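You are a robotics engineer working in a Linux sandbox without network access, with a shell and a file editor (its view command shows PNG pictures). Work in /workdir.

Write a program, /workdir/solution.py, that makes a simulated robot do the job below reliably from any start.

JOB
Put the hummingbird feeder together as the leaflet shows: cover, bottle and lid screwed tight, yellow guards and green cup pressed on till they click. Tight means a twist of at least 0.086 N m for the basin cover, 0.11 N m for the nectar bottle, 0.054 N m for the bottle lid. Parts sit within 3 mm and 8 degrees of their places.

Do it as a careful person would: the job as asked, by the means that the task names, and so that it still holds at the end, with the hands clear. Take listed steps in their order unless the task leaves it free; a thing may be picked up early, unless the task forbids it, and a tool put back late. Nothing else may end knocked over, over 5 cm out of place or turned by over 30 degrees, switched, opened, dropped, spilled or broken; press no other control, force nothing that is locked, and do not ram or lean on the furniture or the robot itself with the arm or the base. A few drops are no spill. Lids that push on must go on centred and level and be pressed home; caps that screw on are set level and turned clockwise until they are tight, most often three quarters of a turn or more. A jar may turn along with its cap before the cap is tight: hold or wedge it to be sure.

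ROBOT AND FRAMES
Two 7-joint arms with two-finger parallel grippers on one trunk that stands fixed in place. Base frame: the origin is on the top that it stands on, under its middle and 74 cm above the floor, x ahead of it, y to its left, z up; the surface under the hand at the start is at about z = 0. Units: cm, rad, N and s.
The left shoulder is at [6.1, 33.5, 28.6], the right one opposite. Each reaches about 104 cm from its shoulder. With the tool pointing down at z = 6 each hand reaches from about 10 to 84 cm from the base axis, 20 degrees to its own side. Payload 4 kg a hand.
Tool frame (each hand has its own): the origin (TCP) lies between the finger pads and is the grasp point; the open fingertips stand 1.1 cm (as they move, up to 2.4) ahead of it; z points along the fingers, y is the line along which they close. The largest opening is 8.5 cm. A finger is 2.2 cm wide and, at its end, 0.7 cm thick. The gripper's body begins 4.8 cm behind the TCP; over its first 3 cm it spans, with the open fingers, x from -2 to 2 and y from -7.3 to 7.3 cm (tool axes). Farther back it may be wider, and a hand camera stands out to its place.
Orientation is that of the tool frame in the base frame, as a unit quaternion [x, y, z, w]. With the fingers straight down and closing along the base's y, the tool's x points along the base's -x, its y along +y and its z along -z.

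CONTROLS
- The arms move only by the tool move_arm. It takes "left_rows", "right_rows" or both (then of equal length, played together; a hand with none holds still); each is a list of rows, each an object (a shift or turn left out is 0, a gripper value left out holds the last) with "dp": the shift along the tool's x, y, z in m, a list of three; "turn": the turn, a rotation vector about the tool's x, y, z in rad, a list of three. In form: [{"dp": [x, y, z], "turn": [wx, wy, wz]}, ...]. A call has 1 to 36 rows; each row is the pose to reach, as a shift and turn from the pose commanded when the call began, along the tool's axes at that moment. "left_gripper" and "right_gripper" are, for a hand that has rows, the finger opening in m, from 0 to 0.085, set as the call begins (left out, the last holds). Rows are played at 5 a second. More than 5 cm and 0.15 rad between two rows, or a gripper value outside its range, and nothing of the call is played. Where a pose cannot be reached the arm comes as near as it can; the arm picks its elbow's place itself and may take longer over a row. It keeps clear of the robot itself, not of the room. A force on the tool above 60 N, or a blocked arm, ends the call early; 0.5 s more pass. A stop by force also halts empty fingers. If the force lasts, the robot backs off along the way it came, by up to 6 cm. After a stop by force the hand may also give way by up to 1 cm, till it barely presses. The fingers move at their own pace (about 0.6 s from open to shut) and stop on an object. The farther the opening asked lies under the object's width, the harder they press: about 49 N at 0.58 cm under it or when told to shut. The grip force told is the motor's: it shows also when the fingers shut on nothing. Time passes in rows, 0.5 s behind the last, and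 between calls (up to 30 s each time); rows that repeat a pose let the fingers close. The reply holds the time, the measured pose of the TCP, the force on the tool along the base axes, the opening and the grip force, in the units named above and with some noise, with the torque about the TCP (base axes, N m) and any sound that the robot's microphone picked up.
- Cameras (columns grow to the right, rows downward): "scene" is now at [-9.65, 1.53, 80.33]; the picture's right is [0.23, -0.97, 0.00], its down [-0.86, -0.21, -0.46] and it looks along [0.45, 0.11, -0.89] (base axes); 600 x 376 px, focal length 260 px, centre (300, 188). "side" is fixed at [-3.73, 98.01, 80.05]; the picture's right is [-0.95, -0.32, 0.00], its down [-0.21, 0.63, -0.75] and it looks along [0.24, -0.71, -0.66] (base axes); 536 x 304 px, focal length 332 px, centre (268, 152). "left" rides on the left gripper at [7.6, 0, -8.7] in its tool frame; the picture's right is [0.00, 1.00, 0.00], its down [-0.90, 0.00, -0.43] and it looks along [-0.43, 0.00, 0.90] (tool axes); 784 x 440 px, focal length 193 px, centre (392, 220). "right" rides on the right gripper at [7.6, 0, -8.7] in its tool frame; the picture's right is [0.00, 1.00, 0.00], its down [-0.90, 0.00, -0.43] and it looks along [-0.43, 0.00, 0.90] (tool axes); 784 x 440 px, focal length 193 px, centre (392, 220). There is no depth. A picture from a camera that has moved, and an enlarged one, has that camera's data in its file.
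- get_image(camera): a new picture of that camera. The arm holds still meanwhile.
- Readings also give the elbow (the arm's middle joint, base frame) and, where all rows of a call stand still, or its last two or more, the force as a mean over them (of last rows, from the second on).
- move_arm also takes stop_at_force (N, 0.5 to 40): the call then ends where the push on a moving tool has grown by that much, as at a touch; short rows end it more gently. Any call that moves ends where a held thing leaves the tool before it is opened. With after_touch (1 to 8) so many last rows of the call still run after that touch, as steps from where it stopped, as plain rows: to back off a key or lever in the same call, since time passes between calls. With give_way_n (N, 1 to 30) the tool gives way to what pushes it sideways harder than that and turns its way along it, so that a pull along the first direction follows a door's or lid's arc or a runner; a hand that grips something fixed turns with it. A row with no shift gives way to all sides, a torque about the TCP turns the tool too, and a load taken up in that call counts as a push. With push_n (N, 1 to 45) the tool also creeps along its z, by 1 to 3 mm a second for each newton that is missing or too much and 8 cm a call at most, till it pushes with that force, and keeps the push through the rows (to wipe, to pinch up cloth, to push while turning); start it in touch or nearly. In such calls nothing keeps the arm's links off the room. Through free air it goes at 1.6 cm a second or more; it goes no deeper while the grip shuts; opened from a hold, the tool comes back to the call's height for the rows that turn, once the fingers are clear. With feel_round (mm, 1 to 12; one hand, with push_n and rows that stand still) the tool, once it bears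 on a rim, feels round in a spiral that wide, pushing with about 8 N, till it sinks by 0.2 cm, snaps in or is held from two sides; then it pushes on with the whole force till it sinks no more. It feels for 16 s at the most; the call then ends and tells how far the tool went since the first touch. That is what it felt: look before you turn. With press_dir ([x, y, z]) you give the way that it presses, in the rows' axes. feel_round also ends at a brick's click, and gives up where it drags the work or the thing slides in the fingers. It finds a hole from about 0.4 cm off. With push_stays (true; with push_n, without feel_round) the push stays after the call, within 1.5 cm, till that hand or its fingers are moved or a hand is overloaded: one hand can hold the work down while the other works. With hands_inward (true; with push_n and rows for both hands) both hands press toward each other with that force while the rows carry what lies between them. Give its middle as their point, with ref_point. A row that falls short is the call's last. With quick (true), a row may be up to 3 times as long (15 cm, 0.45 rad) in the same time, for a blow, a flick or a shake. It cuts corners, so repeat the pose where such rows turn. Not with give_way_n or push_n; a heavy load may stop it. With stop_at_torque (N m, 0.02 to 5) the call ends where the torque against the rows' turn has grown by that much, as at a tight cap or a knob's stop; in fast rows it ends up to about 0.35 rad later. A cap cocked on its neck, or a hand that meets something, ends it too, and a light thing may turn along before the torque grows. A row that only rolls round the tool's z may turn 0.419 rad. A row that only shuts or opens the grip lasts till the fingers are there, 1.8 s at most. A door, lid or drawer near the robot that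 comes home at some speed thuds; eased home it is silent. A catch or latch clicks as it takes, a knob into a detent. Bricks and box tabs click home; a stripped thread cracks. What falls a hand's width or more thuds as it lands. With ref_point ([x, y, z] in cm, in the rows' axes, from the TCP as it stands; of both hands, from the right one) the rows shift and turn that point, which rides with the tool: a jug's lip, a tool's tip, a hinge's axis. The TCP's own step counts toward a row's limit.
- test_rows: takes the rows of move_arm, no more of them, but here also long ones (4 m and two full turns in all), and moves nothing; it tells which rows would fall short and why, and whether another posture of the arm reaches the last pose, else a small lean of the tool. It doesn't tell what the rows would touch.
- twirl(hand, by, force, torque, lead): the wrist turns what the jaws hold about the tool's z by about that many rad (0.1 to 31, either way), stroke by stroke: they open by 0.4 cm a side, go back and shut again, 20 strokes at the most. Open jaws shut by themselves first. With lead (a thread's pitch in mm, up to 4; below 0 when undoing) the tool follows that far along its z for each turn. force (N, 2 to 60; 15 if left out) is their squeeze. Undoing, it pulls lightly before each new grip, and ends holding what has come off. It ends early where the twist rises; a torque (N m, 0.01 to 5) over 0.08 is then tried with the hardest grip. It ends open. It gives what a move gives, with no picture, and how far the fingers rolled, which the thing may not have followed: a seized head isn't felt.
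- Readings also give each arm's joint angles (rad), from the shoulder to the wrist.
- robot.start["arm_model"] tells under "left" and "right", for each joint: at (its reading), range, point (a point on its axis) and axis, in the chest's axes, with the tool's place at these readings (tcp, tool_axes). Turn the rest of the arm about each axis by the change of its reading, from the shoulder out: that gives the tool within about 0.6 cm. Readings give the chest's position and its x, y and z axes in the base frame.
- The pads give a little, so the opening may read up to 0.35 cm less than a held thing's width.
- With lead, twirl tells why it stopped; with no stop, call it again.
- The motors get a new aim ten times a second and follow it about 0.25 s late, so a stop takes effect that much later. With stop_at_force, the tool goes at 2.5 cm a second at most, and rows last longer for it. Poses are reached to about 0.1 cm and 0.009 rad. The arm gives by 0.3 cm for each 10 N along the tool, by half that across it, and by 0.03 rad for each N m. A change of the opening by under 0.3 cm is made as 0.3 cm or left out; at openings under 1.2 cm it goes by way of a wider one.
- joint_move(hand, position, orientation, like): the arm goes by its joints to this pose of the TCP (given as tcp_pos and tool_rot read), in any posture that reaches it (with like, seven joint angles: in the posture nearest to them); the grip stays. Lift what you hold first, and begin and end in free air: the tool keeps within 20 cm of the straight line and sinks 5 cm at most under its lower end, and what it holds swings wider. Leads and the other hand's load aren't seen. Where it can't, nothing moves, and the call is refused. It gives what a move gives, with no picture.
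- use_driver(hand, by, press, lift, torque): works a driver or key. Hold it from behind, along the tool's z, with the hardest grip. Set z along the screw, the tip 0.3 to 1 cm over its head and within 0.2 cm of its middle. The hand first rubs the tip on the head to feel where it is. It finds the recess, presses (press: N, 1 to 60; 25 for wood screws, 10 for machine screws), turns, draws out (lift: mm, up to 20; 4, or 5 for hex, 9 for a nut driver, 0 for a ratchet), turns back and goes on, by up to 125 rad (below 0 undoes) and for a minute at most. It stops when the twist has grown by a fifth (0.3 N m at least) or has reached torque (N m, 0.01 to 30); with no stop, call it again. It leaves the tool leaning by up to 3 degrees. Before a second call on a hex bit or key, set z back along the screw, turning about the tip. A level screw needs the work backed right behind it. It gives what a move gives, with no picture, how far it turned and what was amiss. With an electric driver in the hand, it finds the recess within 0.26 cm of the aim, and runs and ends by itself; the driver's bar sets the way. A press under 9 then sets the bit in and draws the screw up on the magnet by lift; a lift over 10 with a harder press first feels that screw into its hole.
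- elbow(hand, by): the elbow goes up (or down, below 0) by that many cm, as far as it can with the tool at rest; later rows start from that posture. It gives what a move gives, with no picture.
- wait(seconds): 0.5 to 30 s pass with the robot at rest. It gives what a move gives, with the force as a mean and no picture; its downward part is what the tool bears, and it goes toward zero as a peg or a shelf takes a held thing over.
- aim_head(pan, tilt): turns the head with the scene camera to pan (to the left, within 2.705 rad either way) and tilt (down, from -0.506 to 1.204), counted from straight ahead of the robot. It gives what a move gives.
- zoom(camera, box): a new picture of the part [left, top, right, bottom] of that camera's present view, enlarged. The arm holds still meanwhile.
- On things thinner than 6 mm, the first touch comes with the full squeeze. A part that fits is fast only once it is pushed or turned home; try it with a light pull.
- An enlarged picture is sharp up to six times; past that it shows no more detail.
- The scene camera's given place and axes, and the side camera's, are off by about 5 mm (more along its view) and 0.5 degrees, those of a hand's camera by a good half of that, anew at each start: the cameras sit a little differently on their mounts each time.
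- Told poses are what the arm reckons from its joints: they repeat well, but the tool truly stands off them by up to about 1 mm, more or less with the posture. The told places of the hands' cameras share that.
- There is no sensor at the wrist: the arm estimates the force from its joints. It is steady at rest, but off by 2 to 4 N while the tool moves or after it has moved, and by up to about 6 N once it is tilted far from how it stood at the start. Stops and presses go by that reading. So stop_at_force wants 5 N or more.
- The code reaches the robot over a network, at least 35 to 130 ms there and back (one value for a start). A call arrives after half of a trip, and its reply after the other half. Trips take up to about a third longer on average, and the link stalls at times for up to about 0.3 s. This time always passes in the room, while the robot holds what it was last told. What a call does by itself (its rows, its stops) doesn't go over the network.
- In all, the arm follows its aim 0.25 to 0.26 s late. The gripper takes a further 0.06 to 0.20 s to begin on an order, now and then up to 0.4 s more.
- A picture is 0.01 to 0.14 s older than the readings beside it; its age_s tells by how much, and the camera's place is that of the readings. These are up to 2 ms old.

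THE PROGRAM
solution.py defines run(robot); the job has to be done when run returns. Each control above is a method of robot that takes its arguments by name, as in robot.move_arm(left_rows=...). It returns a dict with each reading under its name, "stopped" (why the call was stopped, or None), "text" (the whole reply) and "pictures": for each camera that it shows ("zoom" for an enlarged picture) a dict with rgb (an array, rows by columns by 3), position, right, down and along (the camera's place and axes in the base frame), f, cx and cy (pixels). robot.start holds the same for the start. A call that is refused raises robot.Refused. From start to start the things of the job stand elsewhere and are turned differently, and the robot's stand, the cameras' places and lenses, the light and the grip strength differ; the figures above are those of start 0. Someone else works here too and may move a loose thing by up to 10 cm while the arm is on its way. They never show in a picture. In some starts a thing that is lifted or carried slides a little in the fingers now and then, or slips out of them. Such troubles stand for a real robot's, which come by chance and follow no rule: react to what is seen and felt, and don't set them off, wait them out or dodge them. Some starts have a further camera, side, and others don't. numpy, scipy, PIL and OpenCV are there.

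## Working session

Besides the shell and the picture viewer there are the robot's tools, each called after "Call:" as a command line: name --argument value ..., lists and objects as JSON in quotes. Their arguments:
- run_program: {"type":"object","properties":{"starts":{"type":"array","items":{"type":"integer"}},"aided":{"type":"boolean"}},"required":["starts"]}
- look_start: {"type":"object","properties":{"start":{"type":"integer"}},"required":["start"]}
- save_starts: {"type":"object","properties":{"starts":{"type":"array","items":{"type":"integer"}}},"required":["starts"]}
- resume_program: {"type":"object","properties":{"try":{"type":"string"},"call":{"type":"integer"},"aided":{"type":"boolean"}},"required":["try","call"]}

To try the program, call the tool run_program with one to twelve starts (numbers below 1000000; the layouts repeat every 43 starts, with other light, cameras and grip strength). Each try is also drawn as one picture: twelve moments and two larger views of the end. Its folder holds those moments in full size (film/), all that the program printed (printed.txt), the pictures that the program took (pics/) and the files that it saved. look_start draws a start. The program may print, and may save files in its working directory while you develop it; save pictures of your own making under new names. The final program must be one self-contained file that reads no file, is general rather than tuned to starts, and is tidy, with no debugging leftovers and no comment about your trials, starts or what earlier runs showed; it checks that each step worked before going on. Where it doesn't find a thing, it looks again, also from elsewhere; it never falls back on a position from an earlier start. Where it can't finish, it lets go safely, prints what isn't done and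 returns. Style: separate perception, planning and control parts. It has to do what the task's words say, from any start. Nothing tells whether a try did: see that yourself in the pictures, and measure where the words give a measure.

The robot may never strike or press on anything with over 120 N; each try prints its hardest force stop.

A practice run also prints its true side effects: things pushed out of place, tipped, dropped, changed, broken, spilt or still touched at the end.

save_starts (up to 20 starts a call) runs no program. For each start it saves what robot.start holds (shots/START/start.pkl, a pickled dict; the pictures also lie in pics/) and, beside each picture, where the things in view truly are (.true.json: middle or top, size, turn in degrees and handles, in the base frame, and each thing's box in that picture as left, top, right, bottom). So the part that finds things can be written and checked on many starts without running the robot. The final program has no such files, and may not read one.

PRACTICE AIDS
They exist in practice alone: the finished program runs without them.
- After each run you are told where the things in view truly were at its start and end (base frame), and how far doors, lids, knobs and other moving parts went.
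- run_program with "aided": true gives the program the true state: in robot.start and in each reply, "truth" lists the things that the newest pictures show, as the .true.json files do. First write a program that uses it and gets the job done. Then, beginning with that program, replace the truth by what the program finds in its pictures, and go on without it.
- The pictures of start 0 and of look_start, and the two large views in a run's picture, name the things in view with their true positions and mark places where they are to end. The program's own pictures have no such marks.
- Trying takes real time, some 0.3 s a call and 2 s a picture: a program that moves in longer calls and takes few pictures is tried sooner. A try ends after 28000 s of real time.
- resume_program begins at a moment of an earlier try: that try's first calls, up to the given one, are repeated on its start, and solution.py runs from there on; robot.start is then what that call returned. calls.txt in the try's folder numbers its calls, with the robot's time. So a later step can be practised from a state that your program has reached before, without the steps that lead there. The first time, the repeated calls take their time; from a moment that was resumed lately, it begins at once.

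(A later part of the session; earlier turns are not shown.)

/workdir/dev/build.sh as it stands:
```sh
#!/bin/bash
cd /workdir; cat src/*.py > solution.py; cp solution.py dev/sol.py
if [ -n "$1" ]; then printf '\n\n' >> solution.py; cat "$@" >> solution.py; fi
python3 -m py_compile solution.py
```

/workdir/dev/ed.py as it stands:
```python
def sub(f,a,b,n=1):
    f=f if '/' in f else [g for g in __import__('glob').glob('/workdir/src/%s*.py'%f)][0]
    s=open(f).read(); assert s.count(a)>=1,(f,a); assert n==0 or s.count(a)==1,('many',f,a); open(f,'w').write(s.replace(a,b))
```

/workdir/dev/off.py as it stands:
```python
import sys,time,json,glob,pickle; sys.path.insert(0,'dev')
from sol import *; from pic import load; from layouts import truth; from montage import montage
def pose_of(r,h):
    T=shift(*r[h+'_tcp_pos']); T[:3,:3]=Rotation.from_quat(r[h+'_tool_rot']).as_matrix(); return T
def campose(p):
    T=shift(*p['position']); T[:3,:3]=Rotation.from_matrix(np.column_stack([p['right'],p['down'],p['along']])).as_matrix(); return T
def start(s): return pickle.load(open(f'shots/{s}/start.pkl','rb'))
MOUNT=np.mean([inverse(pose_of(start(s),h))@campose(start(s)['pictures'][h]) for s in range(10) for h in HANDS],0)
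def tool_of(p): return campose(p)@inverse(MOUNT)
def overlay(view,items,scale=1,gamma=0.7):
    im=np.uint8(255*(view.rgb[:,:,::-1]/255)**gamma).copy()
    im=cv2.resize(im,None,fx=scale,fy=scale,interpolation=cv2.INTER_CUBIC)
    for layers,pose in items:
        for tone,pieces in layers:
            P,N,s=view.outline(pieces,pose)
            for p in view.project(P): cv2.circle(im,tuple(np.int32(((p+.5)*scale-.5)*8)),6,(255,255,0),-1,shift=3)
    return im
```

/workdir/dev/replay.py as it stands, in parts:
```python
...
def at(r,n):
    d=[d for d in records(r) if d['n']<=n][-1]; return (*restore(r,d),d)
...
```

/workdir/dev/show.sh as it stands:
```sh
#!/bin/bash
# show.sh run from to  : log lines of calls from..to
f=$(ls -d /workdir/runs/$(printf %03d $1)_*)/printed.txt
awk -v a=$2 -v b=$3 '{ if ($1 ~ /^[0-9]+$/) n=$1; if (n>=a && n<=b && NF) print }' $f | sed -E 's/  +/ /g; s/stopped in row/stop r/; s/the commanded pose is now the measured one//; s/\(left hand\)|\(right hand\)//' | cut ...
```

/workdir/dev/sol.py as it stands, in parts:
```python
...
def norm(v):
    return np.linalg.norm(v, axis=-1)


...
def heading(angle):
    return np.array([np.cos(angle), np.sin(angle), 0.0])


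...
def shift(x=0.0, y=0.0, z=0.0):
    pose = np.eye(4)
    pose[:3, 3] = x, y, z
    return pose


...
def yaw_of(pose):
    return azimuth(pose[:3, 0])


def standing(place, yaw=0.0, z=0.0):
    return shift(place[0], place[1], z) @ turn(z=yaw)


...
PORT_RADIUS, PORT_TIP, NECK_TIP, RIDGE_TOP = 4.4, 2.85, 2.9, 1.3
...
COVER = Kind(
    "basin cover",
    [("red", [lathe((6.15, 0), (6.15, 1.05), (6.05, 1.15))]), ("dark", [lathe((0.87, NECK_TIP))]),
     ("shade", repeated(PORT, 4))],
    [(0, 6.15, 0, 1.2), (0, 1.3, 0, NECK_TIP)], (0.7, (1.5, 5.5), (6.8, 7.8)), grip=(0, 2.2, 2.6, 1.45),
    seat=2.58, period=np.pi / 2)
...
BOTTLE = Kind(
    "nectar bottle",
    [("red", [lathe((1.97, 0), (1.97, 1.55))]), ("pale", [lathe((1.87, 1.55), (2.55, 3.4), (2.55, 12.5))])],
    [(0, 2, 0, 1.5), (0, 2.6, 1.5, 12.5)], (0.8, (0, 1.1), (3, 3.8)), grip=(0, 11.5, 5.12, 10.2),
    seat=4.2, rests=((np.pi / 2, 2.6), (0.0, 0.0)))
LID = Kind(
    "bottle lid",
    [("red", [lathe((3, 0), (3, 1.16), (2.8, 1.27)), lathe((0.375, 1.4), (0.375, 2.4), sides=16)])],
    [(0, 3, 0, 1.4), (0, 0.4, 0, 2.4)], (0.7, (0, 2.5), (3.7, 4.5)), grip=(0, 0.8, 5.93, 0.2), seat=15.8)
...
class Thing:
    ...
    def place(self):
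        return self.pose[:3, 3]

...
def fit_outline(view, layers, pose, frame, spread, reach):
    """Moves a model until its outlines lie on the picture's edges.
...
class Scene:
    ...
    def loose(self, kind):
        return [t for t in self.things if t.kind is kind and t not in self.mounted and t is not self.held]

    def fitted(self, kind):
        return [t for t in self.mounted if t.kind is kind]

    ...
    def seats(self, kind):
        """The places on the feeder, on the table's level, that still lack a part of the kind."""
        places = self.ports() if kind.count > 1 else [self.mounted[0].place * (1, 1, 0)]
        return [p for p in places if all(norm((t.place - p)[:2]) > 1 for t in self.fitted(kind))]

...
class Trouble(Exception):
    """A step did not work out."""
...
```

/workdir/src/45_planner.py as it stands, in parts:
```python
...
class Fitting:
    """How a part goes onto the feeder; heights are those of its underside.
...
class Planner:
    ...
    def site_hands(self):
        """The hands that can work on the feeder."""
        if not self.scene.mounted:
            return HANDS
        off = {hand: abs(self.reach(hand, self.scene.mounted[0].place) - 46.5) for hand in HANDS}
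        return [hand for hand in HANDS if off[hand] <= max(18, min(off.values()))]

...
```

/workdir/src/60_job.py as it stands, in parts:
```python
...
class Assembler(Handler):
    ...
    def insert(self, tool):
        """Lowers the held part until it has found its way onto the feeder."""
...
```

View /workdir/view/m.png

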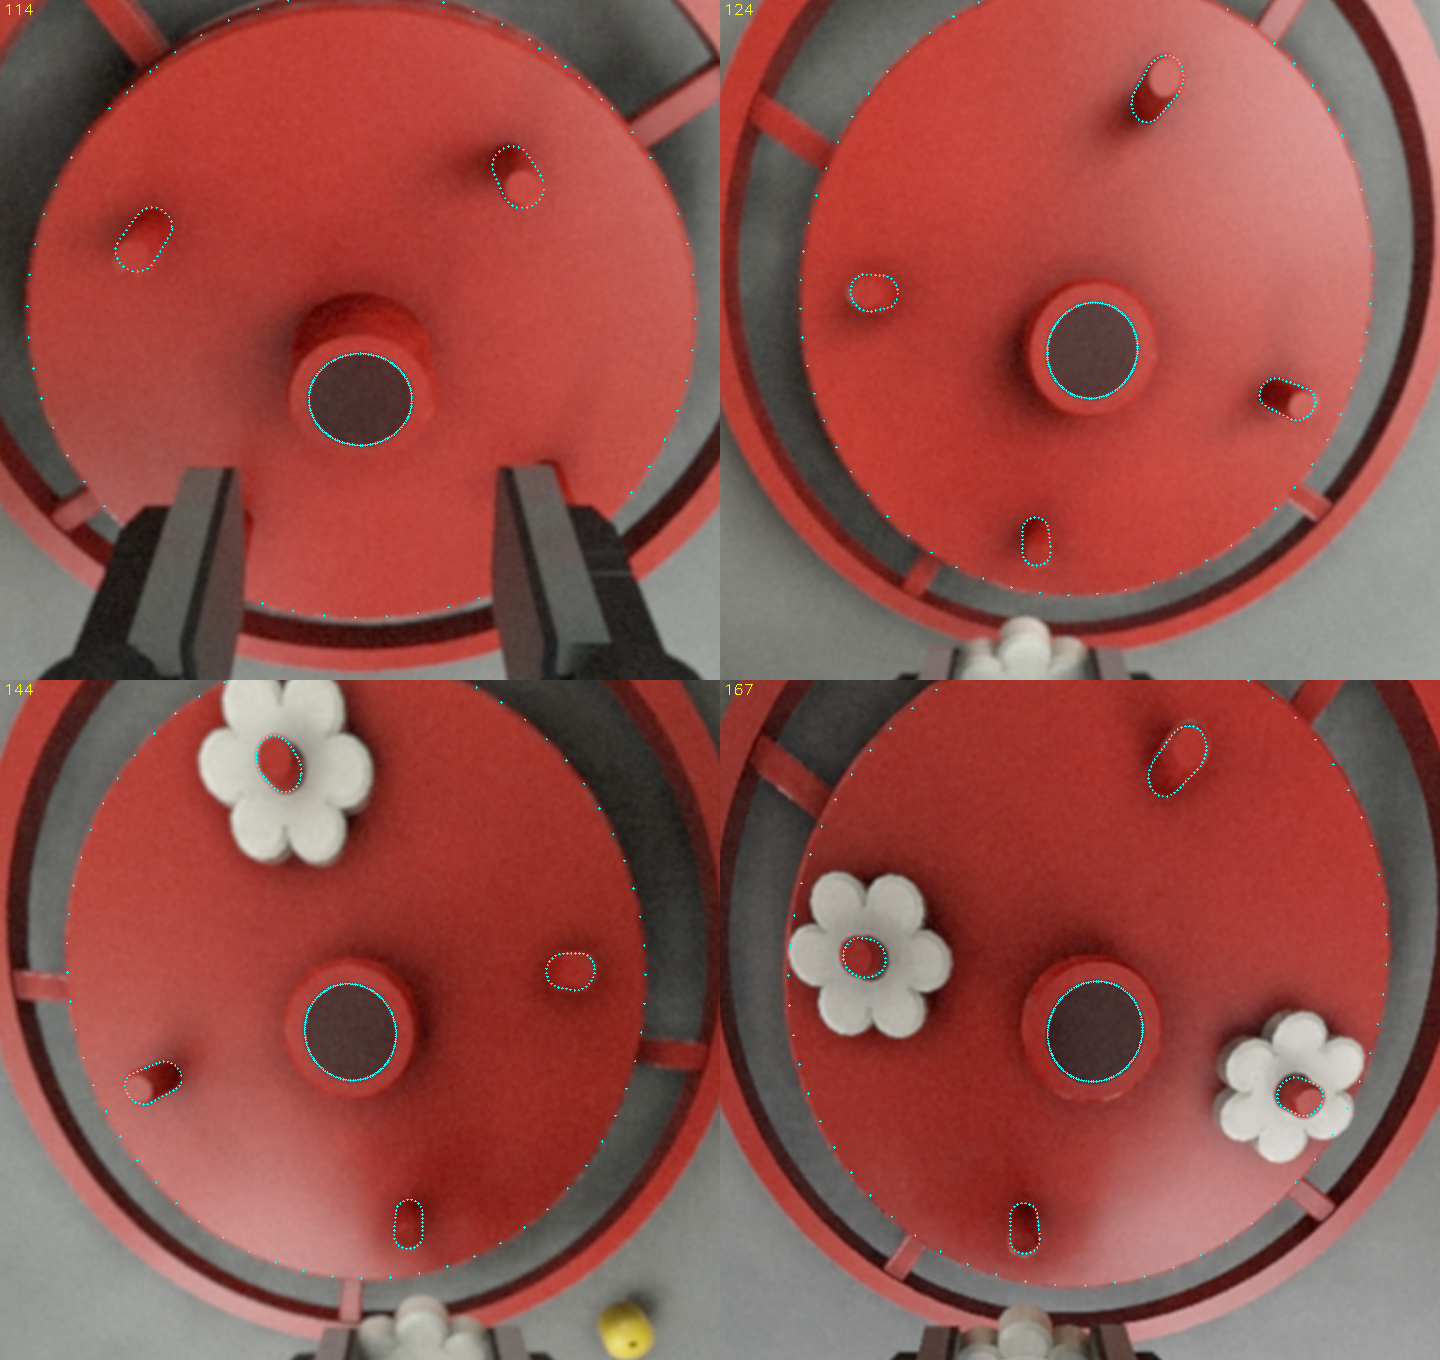

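```bash
cd /workdir && cat > /tmp/e4.py <<'EOF'
import sys; sys.path.insert(0,'dev')
from ed import sub
sub('35', '''        cover = self.fitted(COVER)[0]
        return [(cover.place + PORT_RADIUS * heading(yaw_of(cover.pose) + i * np.pi / 2)) * (1, 1, 0)
                for i in range(4)]''', '''        yaw = yaw_of(self.fitted(COVER)[0].pose)
        return [self.site + PORT_RADIUS * heading(yaw + i * np.pi / 2) for i in range(4)]''')
sub('35', '''    def ports(self):''', '''    @property
    def site(self):
        """The feeder's middle, on the table's level."""
        return self.mounted[0].place * (1, 1, 0)

    def add_to_feeder(self, thing):
        seat = min(self.seats(thing.kind), key=lambda place: norm(place - thing.place))
        thing.pose = standing(seat, yaw_of(thing.pose), thing.kind.seat)
        self.mounted.append(thing)

    def ports(self):''')
sub('35', '''[self.mounted[0].place * (1, 1, 0)]''', '''[self.site]''')
sub('35', '''        pose = standing(basin.place, yaw_of(self.fitted(COVER)[0].pose), basin.place[2])''', '''        pose = standing(self.site, yaw_of(self.fitted(COVER)[0].pose))''')
sub('60', '''        if kind in (COVER, BOTTLE, LID):
            scene.mounted.append(thing)''', '''        if kind in (COVER, BOTTLE, LID):
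            scene.add_to_feeder(thing)''')
sub('60', '''            raise Trouble(f"the {kind.name} doesn't sit in its place")
        scene.mounted.append(thing)''', '''            raise Trouble(f"the {kind.name} doesn't sit in its place")
        scene.add_to_feeder(thing)''')
sub('45', 'RING: Fitting(3.45, 1.6, 11.0)', 'RING: Fitting(3.45, 1.6, 7.0)')
sub('30', '''    score = np.mean((fit.support * np.minimum(1, fit.seen / 0.5))[telling])
    return Thing(kind, fit.pose, float(score))''', '''    scores = fit.support * np.minimum(1, fit.seen / 0.5)
    return Thing(kind, fit.pose, float(max(scores[telling].mean(), scores.mean())))''')
sub('30', '''# Outlines that only the light draws: they help a fit but prove nothing. A shade may fall either way.''',
'''# Outlines that only the light draws: their lack proves nothing. A shade may fall either way.''')
EOF
python3 /tmp/e4.py; sed -i 's/scene\.mounted\[0\]\.place/scene.site/g' src/60_job.py src/45_planner.py; dev/build.sh dev/log.py; grep -n "site" src/60_job.py | head -20
```

```text
49:        return self.eyes.look(self.arm.hand, scene.site + 2 * UP, radius, 5)
64:            other_side = scene.site
67:                scene.carry_feeder(shift(*(other_side - scene.site) / 2))
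69:            if norm(now - seat) < 2 and norm(other_side - scene.site) < 2:
77:        middle = scene.site
```

Call:
run_program --starts '[0]' --aided true

```text
start 0: the program ran to its end; ended at 614 s after 420 calls; force stops 0; side effects: none; picture: runs/047_start0/film.png
truly, at the start (base frame, cm): feeder basin middle [32.6, 19.2, 1.7], turned -111.0 degrees; perch ring middle [36.8, 41.0, 0.5], turned 106.0 degrees; port flower middle [51.0, -4.2, 0.4], turned 167.0 degrees; port flower middle [26.0, -25.6, 0.4], turned -123.0 degrees; port flower middle [52.5, -13.0, 0.4], turned -135.0 degrees; port flower middle [27.4, 2.6, 0.4], turned 2.0 degrees; seal ring middle [43.2, 3.5, 1.5], turned -79.0 degrees; basin cover middle [30.6, 60.6, 1.5], turned 168.0 degrees; bee guard middle [36.5, 8.0, 0.7], turned 98.0 degrees; bee guard middle [22.5, 6.1, 0.7], turned -76.0 degrees; bee guard middle [27.3, 7.9, 0.7], turned 96.0 degrees; nectar bottle middle [46.4, -31.1, 2.6], turned 13.0 degrees; bottle lid middle [39.9, -7.5, 1.2], turned -120.0 degrees; ant moat middle [24.1, -17.0, 2.4], turned 40.0 degrees; drying block middle [43.2, 3.5, 0.7], turned -79.0 degrees; leaflet middle [61.6, 25.0, 13.3], turned -94.0 degrees
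truly, at the end (base frame, cm): feeder basin middle [33.0, 19.1, 1.7], turned -141.0 degrees; perch ring middle [33.0, 19.0, 2.1], turned 75.0 degrees; port flower middle [29.6, 16.3, 4.2], turned -97.0 degrees; port flower middle [35.7, 15.6, 4.2], turned -8.0 degrees; port flower middle [30.3, 22.5, 4.2], turned -153.0 degrees; port flower middle [36.4, 21.8, 4.2], turned -64.0 degrees; seal ring middle [33.0, 19.1, 4.0], turned -98.0 degrees; basin cover middle [33.0, 19.1, 4.0], turned 129.0 degrees; bee guard middle [35.8, 15.6, 5.3], turned 106.0 degrees; bee guard middle [30.3, 22.5, 5.3], turned -102.0 degrees; bee guard middle [29.6, 16.3, 5.3], turned 92.0 degrees; nectar bottle middle [46.4, -31.1, 2.6], turned 13.0 degrees; bottle lid middle [39.9, -7.5, 1.2], turned -120.0 degrees; ant moat middle [24.1, -17.0, 2.4], turned 40.0 degrees
                                                                                                                                          
                                                                                                                                                      
                                                                                                                                                      
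                                                                                                                                                      
                                                                                                                                                      
                                                                                                                                                      
                                                                                                                                                      
                                                                                                                                                      
                                                                                                                                                      
                                                                                                                                                      
                                                                                                                                                      
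                                                                                                                                                      
                                                                                                                                                      
TROUBLES ['79 the port flower slipped out of the fingers', '151 the port flower slipped out of the fingers', "160 the port flower doesn't show between the fingers", '192 the bee guard is not where it was', '296 the fingers missed the bee guard', '352 the nectar bottle is not where it was', '365 the nectar bottle is not where it was', '378 the nectar bottle is not where it was', '391 the nectar bottle is not where it was', '404 the nectar bottle is not where it was', '417 the nectar bottle is not where it was']
END calls 420 t 614.4 mounted 12
```

```bash
cd /workdir && dev/show.sh 47 74 92 250;  echo ....; dev/show.sh 47 146 165 250; echo ....; dev/show.sh 47 190 203 200; echo ....; dev/show.sh 47 345 354 200
```

```text
 74 128.8 . l 6r {'gripper': 0.0182} [27.33, 2.62, 2.54] F [-0.8, -1.2, 1.8] Tz 0.02 w 2.69 g 47.6 q3,7 -0.005 0.051 
 75 130.4 . l 5r [27.39, 2.56, 8.52] F [-0.3, -1.5, -0.2] Tz -0.17 w 2.69 g 48.6 q3,7 -0.014 0.056 
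 75 130.4 > line_up
 75 130.4 > sight_feeder P([35.98 22.06 2.54] y-137)
 76 131.5 . l J [27.43, 2.52, 11.62] F [-1.5, -0.5, 0.7] Tz -0.15 w 2.69 g 48.4 q3,7 -0.019 0.056 
 77 133.5 . l J [29.08, 4.21, 11.36] F [-0.8, -0.7, 1.3] Tz -0.07 w 1.84 g 0.1 q3,7 -0.056 0.22 heard: thud | stopped : the held thing left the tool; 
 77 133.5 > lose
 78 134.9 . l 3r {'gripper': 0.0357} [29.11, 4.17, 11.35] F [-0.7, -0.5, 1.6] Tz -0.13 w 3.56 g 0.0 q3,7 -0.058 0.222 
 79 134.9 < update 
 lid [39.88 -7.39] z0.00 y0 t0.0 s1.00 TRUE [39.9, -7.5] y-120.0 t0 z[0.0, 2.4]
 guard [36.48 8.24] z0.00 y0 t0.0 s1.00 TRUE [36.5, 8.0] y98.0 t0 z[0.0, 1.4]
 guard [27.16 8.17] z0.00 y0 t0.0 s1.00 TRUE [27.3, 7.9] y96.0 t0 z[0.0, 1.4]
 block [43.12 3.58] z0.00 y101 t0.0 s0.98 TRUE [43.2, 3.5] y-79.0 t0 z[0.0, 1.3]
 ring [43.11 3.57] z1.30 y0 t0.0 s0.96 TRUE [43.2, 3.5] y-79.0 t0 z[1.3, 1.7]
 flower [29.14 4.36] z0.00 y53 t0.0 s0.98 TRUE [29.2, 4.3] y-7.0 t0 z[0.0, 0.8] missing [] 
 79 134.9 !! TROUBLE lose the port flower slipped out of the fingers
 79 134.9 > mount port flower
 79 134.9 > fetch flower [29.14 4.36] z0.00 y53 t0.0 s0.98 TRUE [29.2, 4.3] y-7.0 t0 z[0.0, 0.8]
 79 134.9 < next_move Move(left c0.0 lean0 goal None) 
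 80 136.6 . l J [29.13, 4.37, 8.45] F [-1.0, -0.8, 1.3] Tz -0.05 w 3.56 g 0.1 q3,7 0.0 0.281 
 80 136.6 > confirm flower [29.14 4.36] z0.00 y53 t0.0 s0.98 TRUE [29.2, 4.3] y-7.0 t0 z[0.0, 0.8]
 81 136.6 < update 
 flower [29.14 4.36] z0.00 y52 t0.0 s0.98 TRUE [29.2, 4.3] y-7.0 t0 z[0.0, 0.8]
 guard [27.25 8.06] z0.00 y0 t0.0 s1.00 TRUE [27.3, 7.9] y96.0 t0 z[0.0, 1.4]
 guard [36.46 8.17] z0.00 y0 t0.0 s1.00 TRUE [36.5, 8.0] y98.0 t0 z[0.0, 1.4] missing [] 
 81 136.6 < next_move Move(left c0.0 lean0 goal None) 
 81 136.6 > close_on flower [29.14 4.36] z0.00 y52 t0.0 s0.98 TRUE [29.2, 4.3] y-7.0 t0 z[0.0, 0.8] P([-0. 0. 2.48] y-120)
 82 137.5 . l 1r [29.13, 4.34, 8.56] F [-0.4, -1.7, 1.4] Tz -0.02 w 3.56 g 0.0 q3,7 -0.002 0.286 
 83 139.8 . l 9r {'stop_at_force': 12} [29.17, 4.36, 4.01] F [-0.5, -1.5, 0.8] Tz 0.09 w 3.56 g 0.1 q3,7 -0.009 0.288 
 84 141.2 . l 4r {'stop_at_force': 10} [29.15, 4.39, 2.46] F [0.3, -1.6, 1.9] Tz 0.05 w 3.56 g 0.1 q3,7 -0.009 0.286 
 85 143.4 . l 6r {'gripper': 0.0182} [29.16, 4.36, 2.48] F [0.0, -1.3, 1.6] Tz 0.09 w 2.71 g 48.0 q3,7 -0.003 0.281 
 86 145.1 . l 6r [29.12, 4.4, 8.5] F [-0.1, -1.3, 0.9] Tz -0.12 w 2.71 g 47.7 q3,7 -0.016 0.283 
 86 145.1 > line_up
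 86 145.1 > sight_feeder P([35.96 22.03 2.48] y-120)
 87 146.2 . l J [29.07, 4.41, 11.51] F [-0.2, -1.1, 0.1] Tz -0.07 w 2.71 g 48.0 q3,7 -0.021 0.281 
 88 151.4 . l J [37.04, 23.9, 9.33] F [-0.3, -1.3, 1.1] Tz -0.09 w 2.71 g 48.3 q3,7 -0.028 1.794 
 89 151.4 < track_feeder True cover [32.71 18.98] z2.58 y43 t0.0 s1.00 TRUE [32.7, 19.0] y133.0 t0 z[2.6, 5.5] score 0.00 
 89 151.4 < fit_held flower [37. 23.81] z6.86 y0 t0.2 s0.78 TRUE [37.1, 23.8] y-59.0 t0 z[6.8, 7.7] in tool [ 0.1 -0. 2.47] was [0.01 0. 2.48] rot [ 0. -0.17 -0.11] 
 89 151.4 < line_up P([35.98 22.07 2.47] y-120) 
 89 151.4 > insert P([35.98 22.07 2.47] y-120)
 90 152.2 . l 1r [35.96, 22.11, 9.42] F [0.2, -0.3, 1.2] Tz -0.14 w 2.71 g 47.7 q3,7 -0.031 1.731 
 91 153.2 . l 2r [35.98, 22.07, 8.19] F [-0.8, -0.1, 2.6] Tz 0.08 w 2.71 g 48.4 q3,7 -0.026 1.717 
 92 155.8 . l 10r {'stop_at_force': 6} [35.96, 22.05, 6.27] F [-0.8, -1.0, 1.9] Tz -0.06 w 2.71 g 48.0 q3,7 -0.024 1.709 
....
 146 249.6 . l 4r {'stop_at_force': 10} [25.96, -25.54, 2.45] F [0.0, -1.1, 1.9] Tz -0.02 w 3.56 g 0.1 q3,7 -0.026 -0.155 
 147 251.7 . l 6r {'gripper': 0.0182} [25.94, -25.52, 2.55] F [-0.6, -1.1, 1.7] Tz -0.05 w 2.71 g 47.8 q3,7 -0.026 -0.155 
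 148 253.3 . l 5r [26.07, -25.49, 8.53] F [-0.9, -1.0, 1.1] Tz 0.03 w 2.71 g 48.1 q3,7 -0.037 -0.148 
 148 253.3 > line_up
 148 253.3 > sight_feeder P([35.86 15.75 2.55] y116)
 149 257.0 . l J [34.93, -13.29, 9.11] F [-1.0, -0.9, 1.6] Tz 0.05 w 1.84 g 0.1 q3,7 0.009 -0.944 stopped : the held thing left the tool; 
 149 257.0 > lose
 150 258.4 . l 3r {'gripper': 0.0357} [34.82, -13.37, 9.08] F [-1.1, -1.3, 1.3] Tz 0.02 w 3.56 g 0.1 q3,7 0.005 -0.935 
 151 258.4 < update 
 lid [39.82 -7.36] z0.00 y0 t0.0 s1.00 TRUE [39.9, -7.5] y-120.0 t0 z[0.0, 2.4]
 block [43.05 3.73] z0.00 y101 t0.0 s0.98 TRUE [43.2, 3.5] y-79.0 t0 z[0.0, 1.3]
 ring [43.1 3.6] z1.30 y0 t0.0 s0.96 TRUE [43.2, 3.5] y-79.0 t0 z[1.3, 1.7]
 guard [36.31 8.32] z0.00 y0 t0.0 s1.00 TRUE [36.5, 8.0] y98.0 t0 z[0.0, 1.4]
 guard [26.97 8.34] z0.00 y0 t0.0 s1.00 TRUE [27.3, 7.9] y96.0 t0 z[0.0, 1.4]
 flower [ 35.09 -13.85] z0.00 y34 t0.0 s1.00 TRUE [35.1, -14.0] y-86.0 t0 z[0.0, 0.8] missing [] 
 151 258.4 !! TROUBLE lose the port flower slipped out of the fingers
 151 258.4 > mount port flower
 151 258.4 > fetch flower [ 35.09 -13.85] z0.00 y34 t0.0 s1.00 TRUE [35.1, -14.0] y-86.0 t0 z[0.0, 0.8]
 151 258.4 < next_move Move(left c0.2 lean0 goal None) 
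 152 261.6 . l J [35.06, -13.86, 8.43] F [-1.1, -0.1, 0.9] Tz -0.01 w 3.56 g 0.1 q3,7 0.01 -1.595 
 152 261.6 > confirm flower [ 35.09 -13.85] z0.00 y34 t0.0 s1.00 TRUE [35.1, -14.0] y-86.0 t0 z[0.0, 0.8]
 153 261.6 < update 
 flower [ 35.06 -13.88] z0.00 y34 t0.0 s1.00 TRUE [35.1, -14.0] y-86.0 t0 z[0.0, 0.8] missing [] 
 153 261.6 < next_move Move(left c0.0 lean0 goal None) 
 153 261.6 > close_on flower [ 35.06 -13.88] z0.00 y34 t0.0 s1.00 TRUE [35.1, -14.0] y-86.0 t0 z[0.0, 0.8] P([0. 0. 2.48] y0)
 154 262.5 . l 1r [35.04, -13.85, 8.54] F [-1.5, -0.3, 1.2] Tz 0.01 w 3.56 g 0.0 q3,7 0.01 -1.595 
 155 264.8 . l 9r {'stop_at_force': 12} [35.07, -13.85, 4.01] F [-0.1, -1.1, 1.9] Tz 0.05 w 3.56 g 0.1 q3,7 0.014 -1.593 
 156 266.2 . l 4r {'stop_at_force': 10} [35.11, -13.88, 2.49] F [-0.4, -2.0, 1.8] Tz 0.14 w 3.56 g 0.0 q3,7 0.016 -1.593 
 157 268.4 . l 6r {'gripper': 0.0182} [35.1, -13.86, 2.48] F [-0.5, -1.1, 1.6] Tz 0.1 w 2.69 g 48.4 q3,7 0.014 -1.59 
 158 270.1 . l 6r [35.08, -13.92, 8.56] F [0.0, -0.6, -0.2] Tz 0.04 w 2.69 g 47.9 q3,7 0.017 -1.585 
 158 270.1 > line_up
 158 270.1 > sight_feeder P([35.84 15.79 2.48] y116)
 159 273.7 . l J [36.79, 13.81, 9.36] F [0.0, -1.3, 1.1] Tz -0.02 w 2.69 g 48.4 q3,7 0.054 -2.536 
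 160 273.7 < track_feeder True cover [32.65 19.06] z2.58 y43 t0.0 s1.00 TRUE [32.7, 19.0] y133.0 t0 z[2.6, 5.5] score 0.00 
 160 273.7 < fit_held flower [36.75 13.87] z6.88 y116 t0.2 s0.43 TRUE [36.9, 13.8] y-4.0 t0 z[6.9, 7.7] in tool [ 0.07 -0.01 2.48] was [-0.04 -0. 2.48] rot [ 0. -0.01 -0.16] 
 160 273.7 !! TROUBLE sight_feeder the port flower doesn't show between the fingers
 160 273.7 > put_away
 160 273.7 > set_down P([32. 0. 0.] y0)
 161 279.4 . l J [32.05, 0.01, 7.48] F [-0.8, -0.2, 0.7] Tz -0.07 w 2.69 g 47.7 q3,7 0.002 -0.897 
 162 279.4 < fit_held flower [32.03 0.04] z5.00 y0 t0.1 s0.82 TRUE [32.1, 0.0] y-119.0 t0 z[5.0, 5.8] in tool [-0.01 -0.03 2.48] was [-0.04 -0. 2.48] rot [ 0. -0.01 -0.13] 
 162 279.4 < update 
 lid [39.85 -7.36] z0.00 y0 t0.0 s1.00 TRUE [39.9, -7.5] y-120.0 t0 z[0.0, 2.4]
 block [43.06 3.58] z0.00 y101 t0.0 s0.98 TRUE [43.2, 3.5] y-79.0 t0 z[0.0, 1.3]
 guard [36.39 8.15] z0.00 y0 t0.0 s1.00 TRUE [36.5, 8.0] y98.0 t0 z[0.0, 1.4]
 guard [27.08 8.07] z0.00 y0 t0.0 s1.00 TRUE [27.3, 7.9] y96.0 t0 z[0.0, 1.4] missing [] 
 163 280.3 . l 1r [31.98, -0.05, 6.47] F [0.1, -0.1, 2.0] Tz 0.11 w 2.69 g 47.8 q3,7 0.0 -0.894 
 164 283.1 . l 11r {'stop_at_force': 8.0} [32.06, -0.03, 2.48] F [-0.6, -1.1, 6.0] Tz -0.01 w 2.69 g 48.3 q3,7 -0.003 -0.885 
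 165 284.7 . l 2r {'gripper': 0.0357} [32.06, -0.02, 2.47] F [0.0, -1.8, 1.3] Tz 0.0 w 3.56 g 0.0 q3,7 -0.003 -0.885 
....
 190 322.5 . l J [36.4, 8.1, 8.67] F [-0.6, -0.3, 0.8] Tz 0.06 w 2.37 g 0.1 q3,7 0.024 -2.494 
 190 322.5 > confirm guard [36.46 8.17] z0.00 y0 t0.0 s1.00 TRUE [36.5, 8.0] y98.0 t0 z[0.0, 1.4]
 191 322.5 < update 
 guard [36.46 7.99] z0.00 y0 t0.0 s1.00 TRUE [36.5, 8.0] y98.0 t0 z[0.0, 1.4] missing [] 
 192 322.5 < update 
 guard [36.47 7.95] z0.00 y0 t0.0 s1.00 TRUE [36.5, 8.0] y98.0 t0 z[0.0, 1.4]
 guard [27.19 7.87] z0.00 y0 t0.0 s1.00 TRUE [27.3, 7.9] y96.0 t0 z[0.0, 1.4]
 guard [22.36 5.99] z0.00 y0 t0.0 s1.00 TRUE [22.5, 6.1] y-76.0 t0 z[0.0, 1.4] missing [] 
 192 322.5 !! TROUBLE confirm the bee guard is not where it was
 192 322.5 > mount bee guard
 192 322.5 > fetch guard [36.47 7.95] z0.00 y0 t0.0 s1.00 TRUE [36.5, 8.0] y98.0 t0 z[0.0, 1.4]
 192 322.5 < next_move Move(left c0.7 lean0 goal None) 
 193 323.6 . l 1r [36.52, 8.01, 8.7] F [-0.8, -1.2, 1.3] Tz 0.08 w 2.37 g 0.0 q3,7 0.024 -2.492 
 193 323.6 > confirm guard [36.47 7.95] z0.00 y0 t0.0 s1.00 TRUE [36.5, 8.0] y98.0 t0 z[0.0, 1.4]
 194 323.6 < update 
 guard [36.44 8.01] z0.00 y0 t0.0 s1.00 TRUE [36.5, 8.0] y98.0 t0 z[0.0, 1.4] missing ['bee guard'] 
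 194 323.6 < next_move Move(left c0.7 lean0 goal None) 
 194 323.6 > close_on guard [36.44 8.01] z0.00 y0 t0.0 s1.00 TRUE [36.5, 8.0] y98.0 t0 z[0.0, 1.4] P([0. 0. 2.69] y105)
 195 324.6 . l 1r [36.51, 8.02, 8.7] F [-0.6, -1.2, 1.3] Tz 0.07 w 2.37 g 0.1 q3,7 0.024 -2.492 
 196 326.9 . l 9r {'stop_at_force': 12} [36.4, 8.0, 4.3] F [0.1, -0.8, 1.0] Tz 0.13 w 2.37 g 0.0 q3,7 0.033 -2.492 
 197 328.5 . l 5r {'stop_at_force': 10} [36.47, 8.02, 2.64] F [-1.0, -1.0, 2.1] Tz 0.22 w 2.37 g 0.0 q3,7 0.031 -2.48 
 198 330.6 . l 6r {'gripper': 0.0058} [36.49, 8.02, 2.67] F [-0.9, -1.4, 2.6] Tz 0.17 w 1.47 g 41.4 q3,7 0.023 -2.471 
 199 332.4 . l 6r [36.41, 7.97, 8.78] F [-1.0, -1.2, 0.9] Tz 0.01 w 1.47 g 41.8 q3,7 0.051 -2.487 
 199 332.4 > line_up
 199 332.4 > sight_feeder P([35.8 15.8 2.67] y115)
 200 333.6 . l J [36.44, 14.49, 9.57] F [0.1, -2.3, 0.8] Tz 0.04 w 1.47 g 41.9 q3,7 0.03 -2.534 
 201 333.6 < track_feeder True cover [32.81 19.05] z2.58 y42 t0.0 s1.00 TRUE [32.9, 19.0] y132.0 t0 z[2.6, 5.5] score 0.00 
 201 333.6 < fit_held guard [36.37 14.63] z6.90 y11 t0.1 s1.00 TRUE [36.5, 14.5] y109.0 t0 z[6.9, 8.3] in tool [0.15 0. 2.67] was [0. 0. 2.67] rot [-0. 0. 0.] 
 201 333.6 < line_up P([35.84 15.66 2.67] y115) 
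 201 333.6 > insert P([35.84 15.66 2.67] y115)
 202 334.6 . l 1r [35.82, 15.68, 9.53] F [-2.0, -0.3, 1.0] Tz -0.05 w 1.47 g 41.2 q3,7 0.03 -2.512 
 203 335.5 . l 2r [35.89, 15.61, 8.47] F [-0.2, -1.1, 1.4] Tz 0.23 w 1.47 g 41.4 q3,7 0.033 -2.515 
....
 345 521.2 . l 4r [32.91, 19.14, 10.85] F [0.4, -1.3, 0.1] Tz -0.16 w 4.49 g 0.0 q3,7 -0.096 2.716 
 345 521.2 > inspect ring [32.97 19.09] z3.80 y-17 t0.0 s0.96 TRUE [33.0, 19.1] y-98.0 t0 z[3.8, 4.2]
 346 521.2 < track_feeder True cover [32.93 19.09] z2.58 y39 t0.0 s1.00 TRUE [33.0, 19.1] y129.0 t0 z[2.6, 5.5] score 0.00 
 346 521.2 < inspect None ring [32.93 19.09] z3.80 y-17 t0.0 s0.96 TRUE [33.0, 19.1] y-98.0 t0 z[3.8, 4.2] 
 346 521.2 > mount nectar bottle
 346 521.2 > fetch bottle [ 46.92 -30.55] z2.60 y26 t90.0 s0.93 TRUE [46.4, -31.1] y13.0 t90 z[0.0, 5.2]
 346 521.2 < next_move Move(right c4.0 lean75 goal [ 46. -28. 0.]) 
 347 530.4 . l J [42.61, 32.85, 76.09] F [-0.1, -0.7, 2.3] Tz 0.01 w 4.49 g 0.0 q3,7 0.175 0.007 
 348 532.2 . r 4r {'gripper': 0.0652} [32.73, -7.9, 76.08] F [0.0, 2.3, -1.3] Tz -0.16 w 6.55 g 0.1 q3,7 -0.073 -0.01 
 349 535.8 . r J [50.81, -28.59, 12.72] F [1.8, 1.0, 2.0] Tz 0.05 w 6.55 g 0.0 q3,7 0.024 0.288 
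 350 536.7 . r J [50.9, -28.61, 9.74] F [0.8, 1.7, 2.5] Tz 0.14 w 6.55 g 0.1 q3,7 0.003 0.271 
 350 536.7 > confirm bottle [ 46.92 -30.55] z2.60 y26 t90.0 s0.93 TRUE [46.4, -31.1] y13.0 t90 z[0.0, 5.2]
 351 536.7 < update [] missing [] 
 352 536.7 < update 
 lid [39.76 -7.32] z0.00 y0 t0.0 s1.00 TRUE [39.9, -7.5] y-120.0 t0 z[0.0, 2.4] missing [] 
 352 536.7 !! TROUBLE confirm the nectar bottle is not where it was
 352 536.7 > mount nectar bottle
 352 536.7 > search
 353 538.4 . l J [42.65, 32.85, 76.07] F [0.1, -0.6, 2.5] Tz -0.01 w 4.49 g 0.0 q3,7 0.175 0.009 
 354 539.4 . r J [50.8, -28.57, 12.81] F [1.7, 1.6, -0.8] Tz 0.05 w 6.55 g 0.0 q3,7 0.002 0.276 
```

```bash
cd /workdir && python3 dev/replay.py 47 2 1.0 160 346 351 352; cat > /tmp/t7.py <<'EOF'
import sys; sys.path.insert(0,'dev')
from replay import *
v,sc,d=at(47,351)
b=sc.loose(BOTTLE)[0]
for reach in (0.6,1.2):
    f=fit_outline(v,BOTTLE.layers,b.pose,shift(*b.middle),(5,5,0,0,0,0.3),reach); print(Thing(BOTTLE,f.pose).middle,f.seen,f.support)
EOF
python3 /tmp/t7.py
```

```text
[ 46.38454753 -31.14199139   2.6       ] [1. 1.] [0.45762712 0.73728814]
[ 46.38462285 -31.14195983   2.6       ] [1. 1.] [0.45762712 0.73728814]
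```

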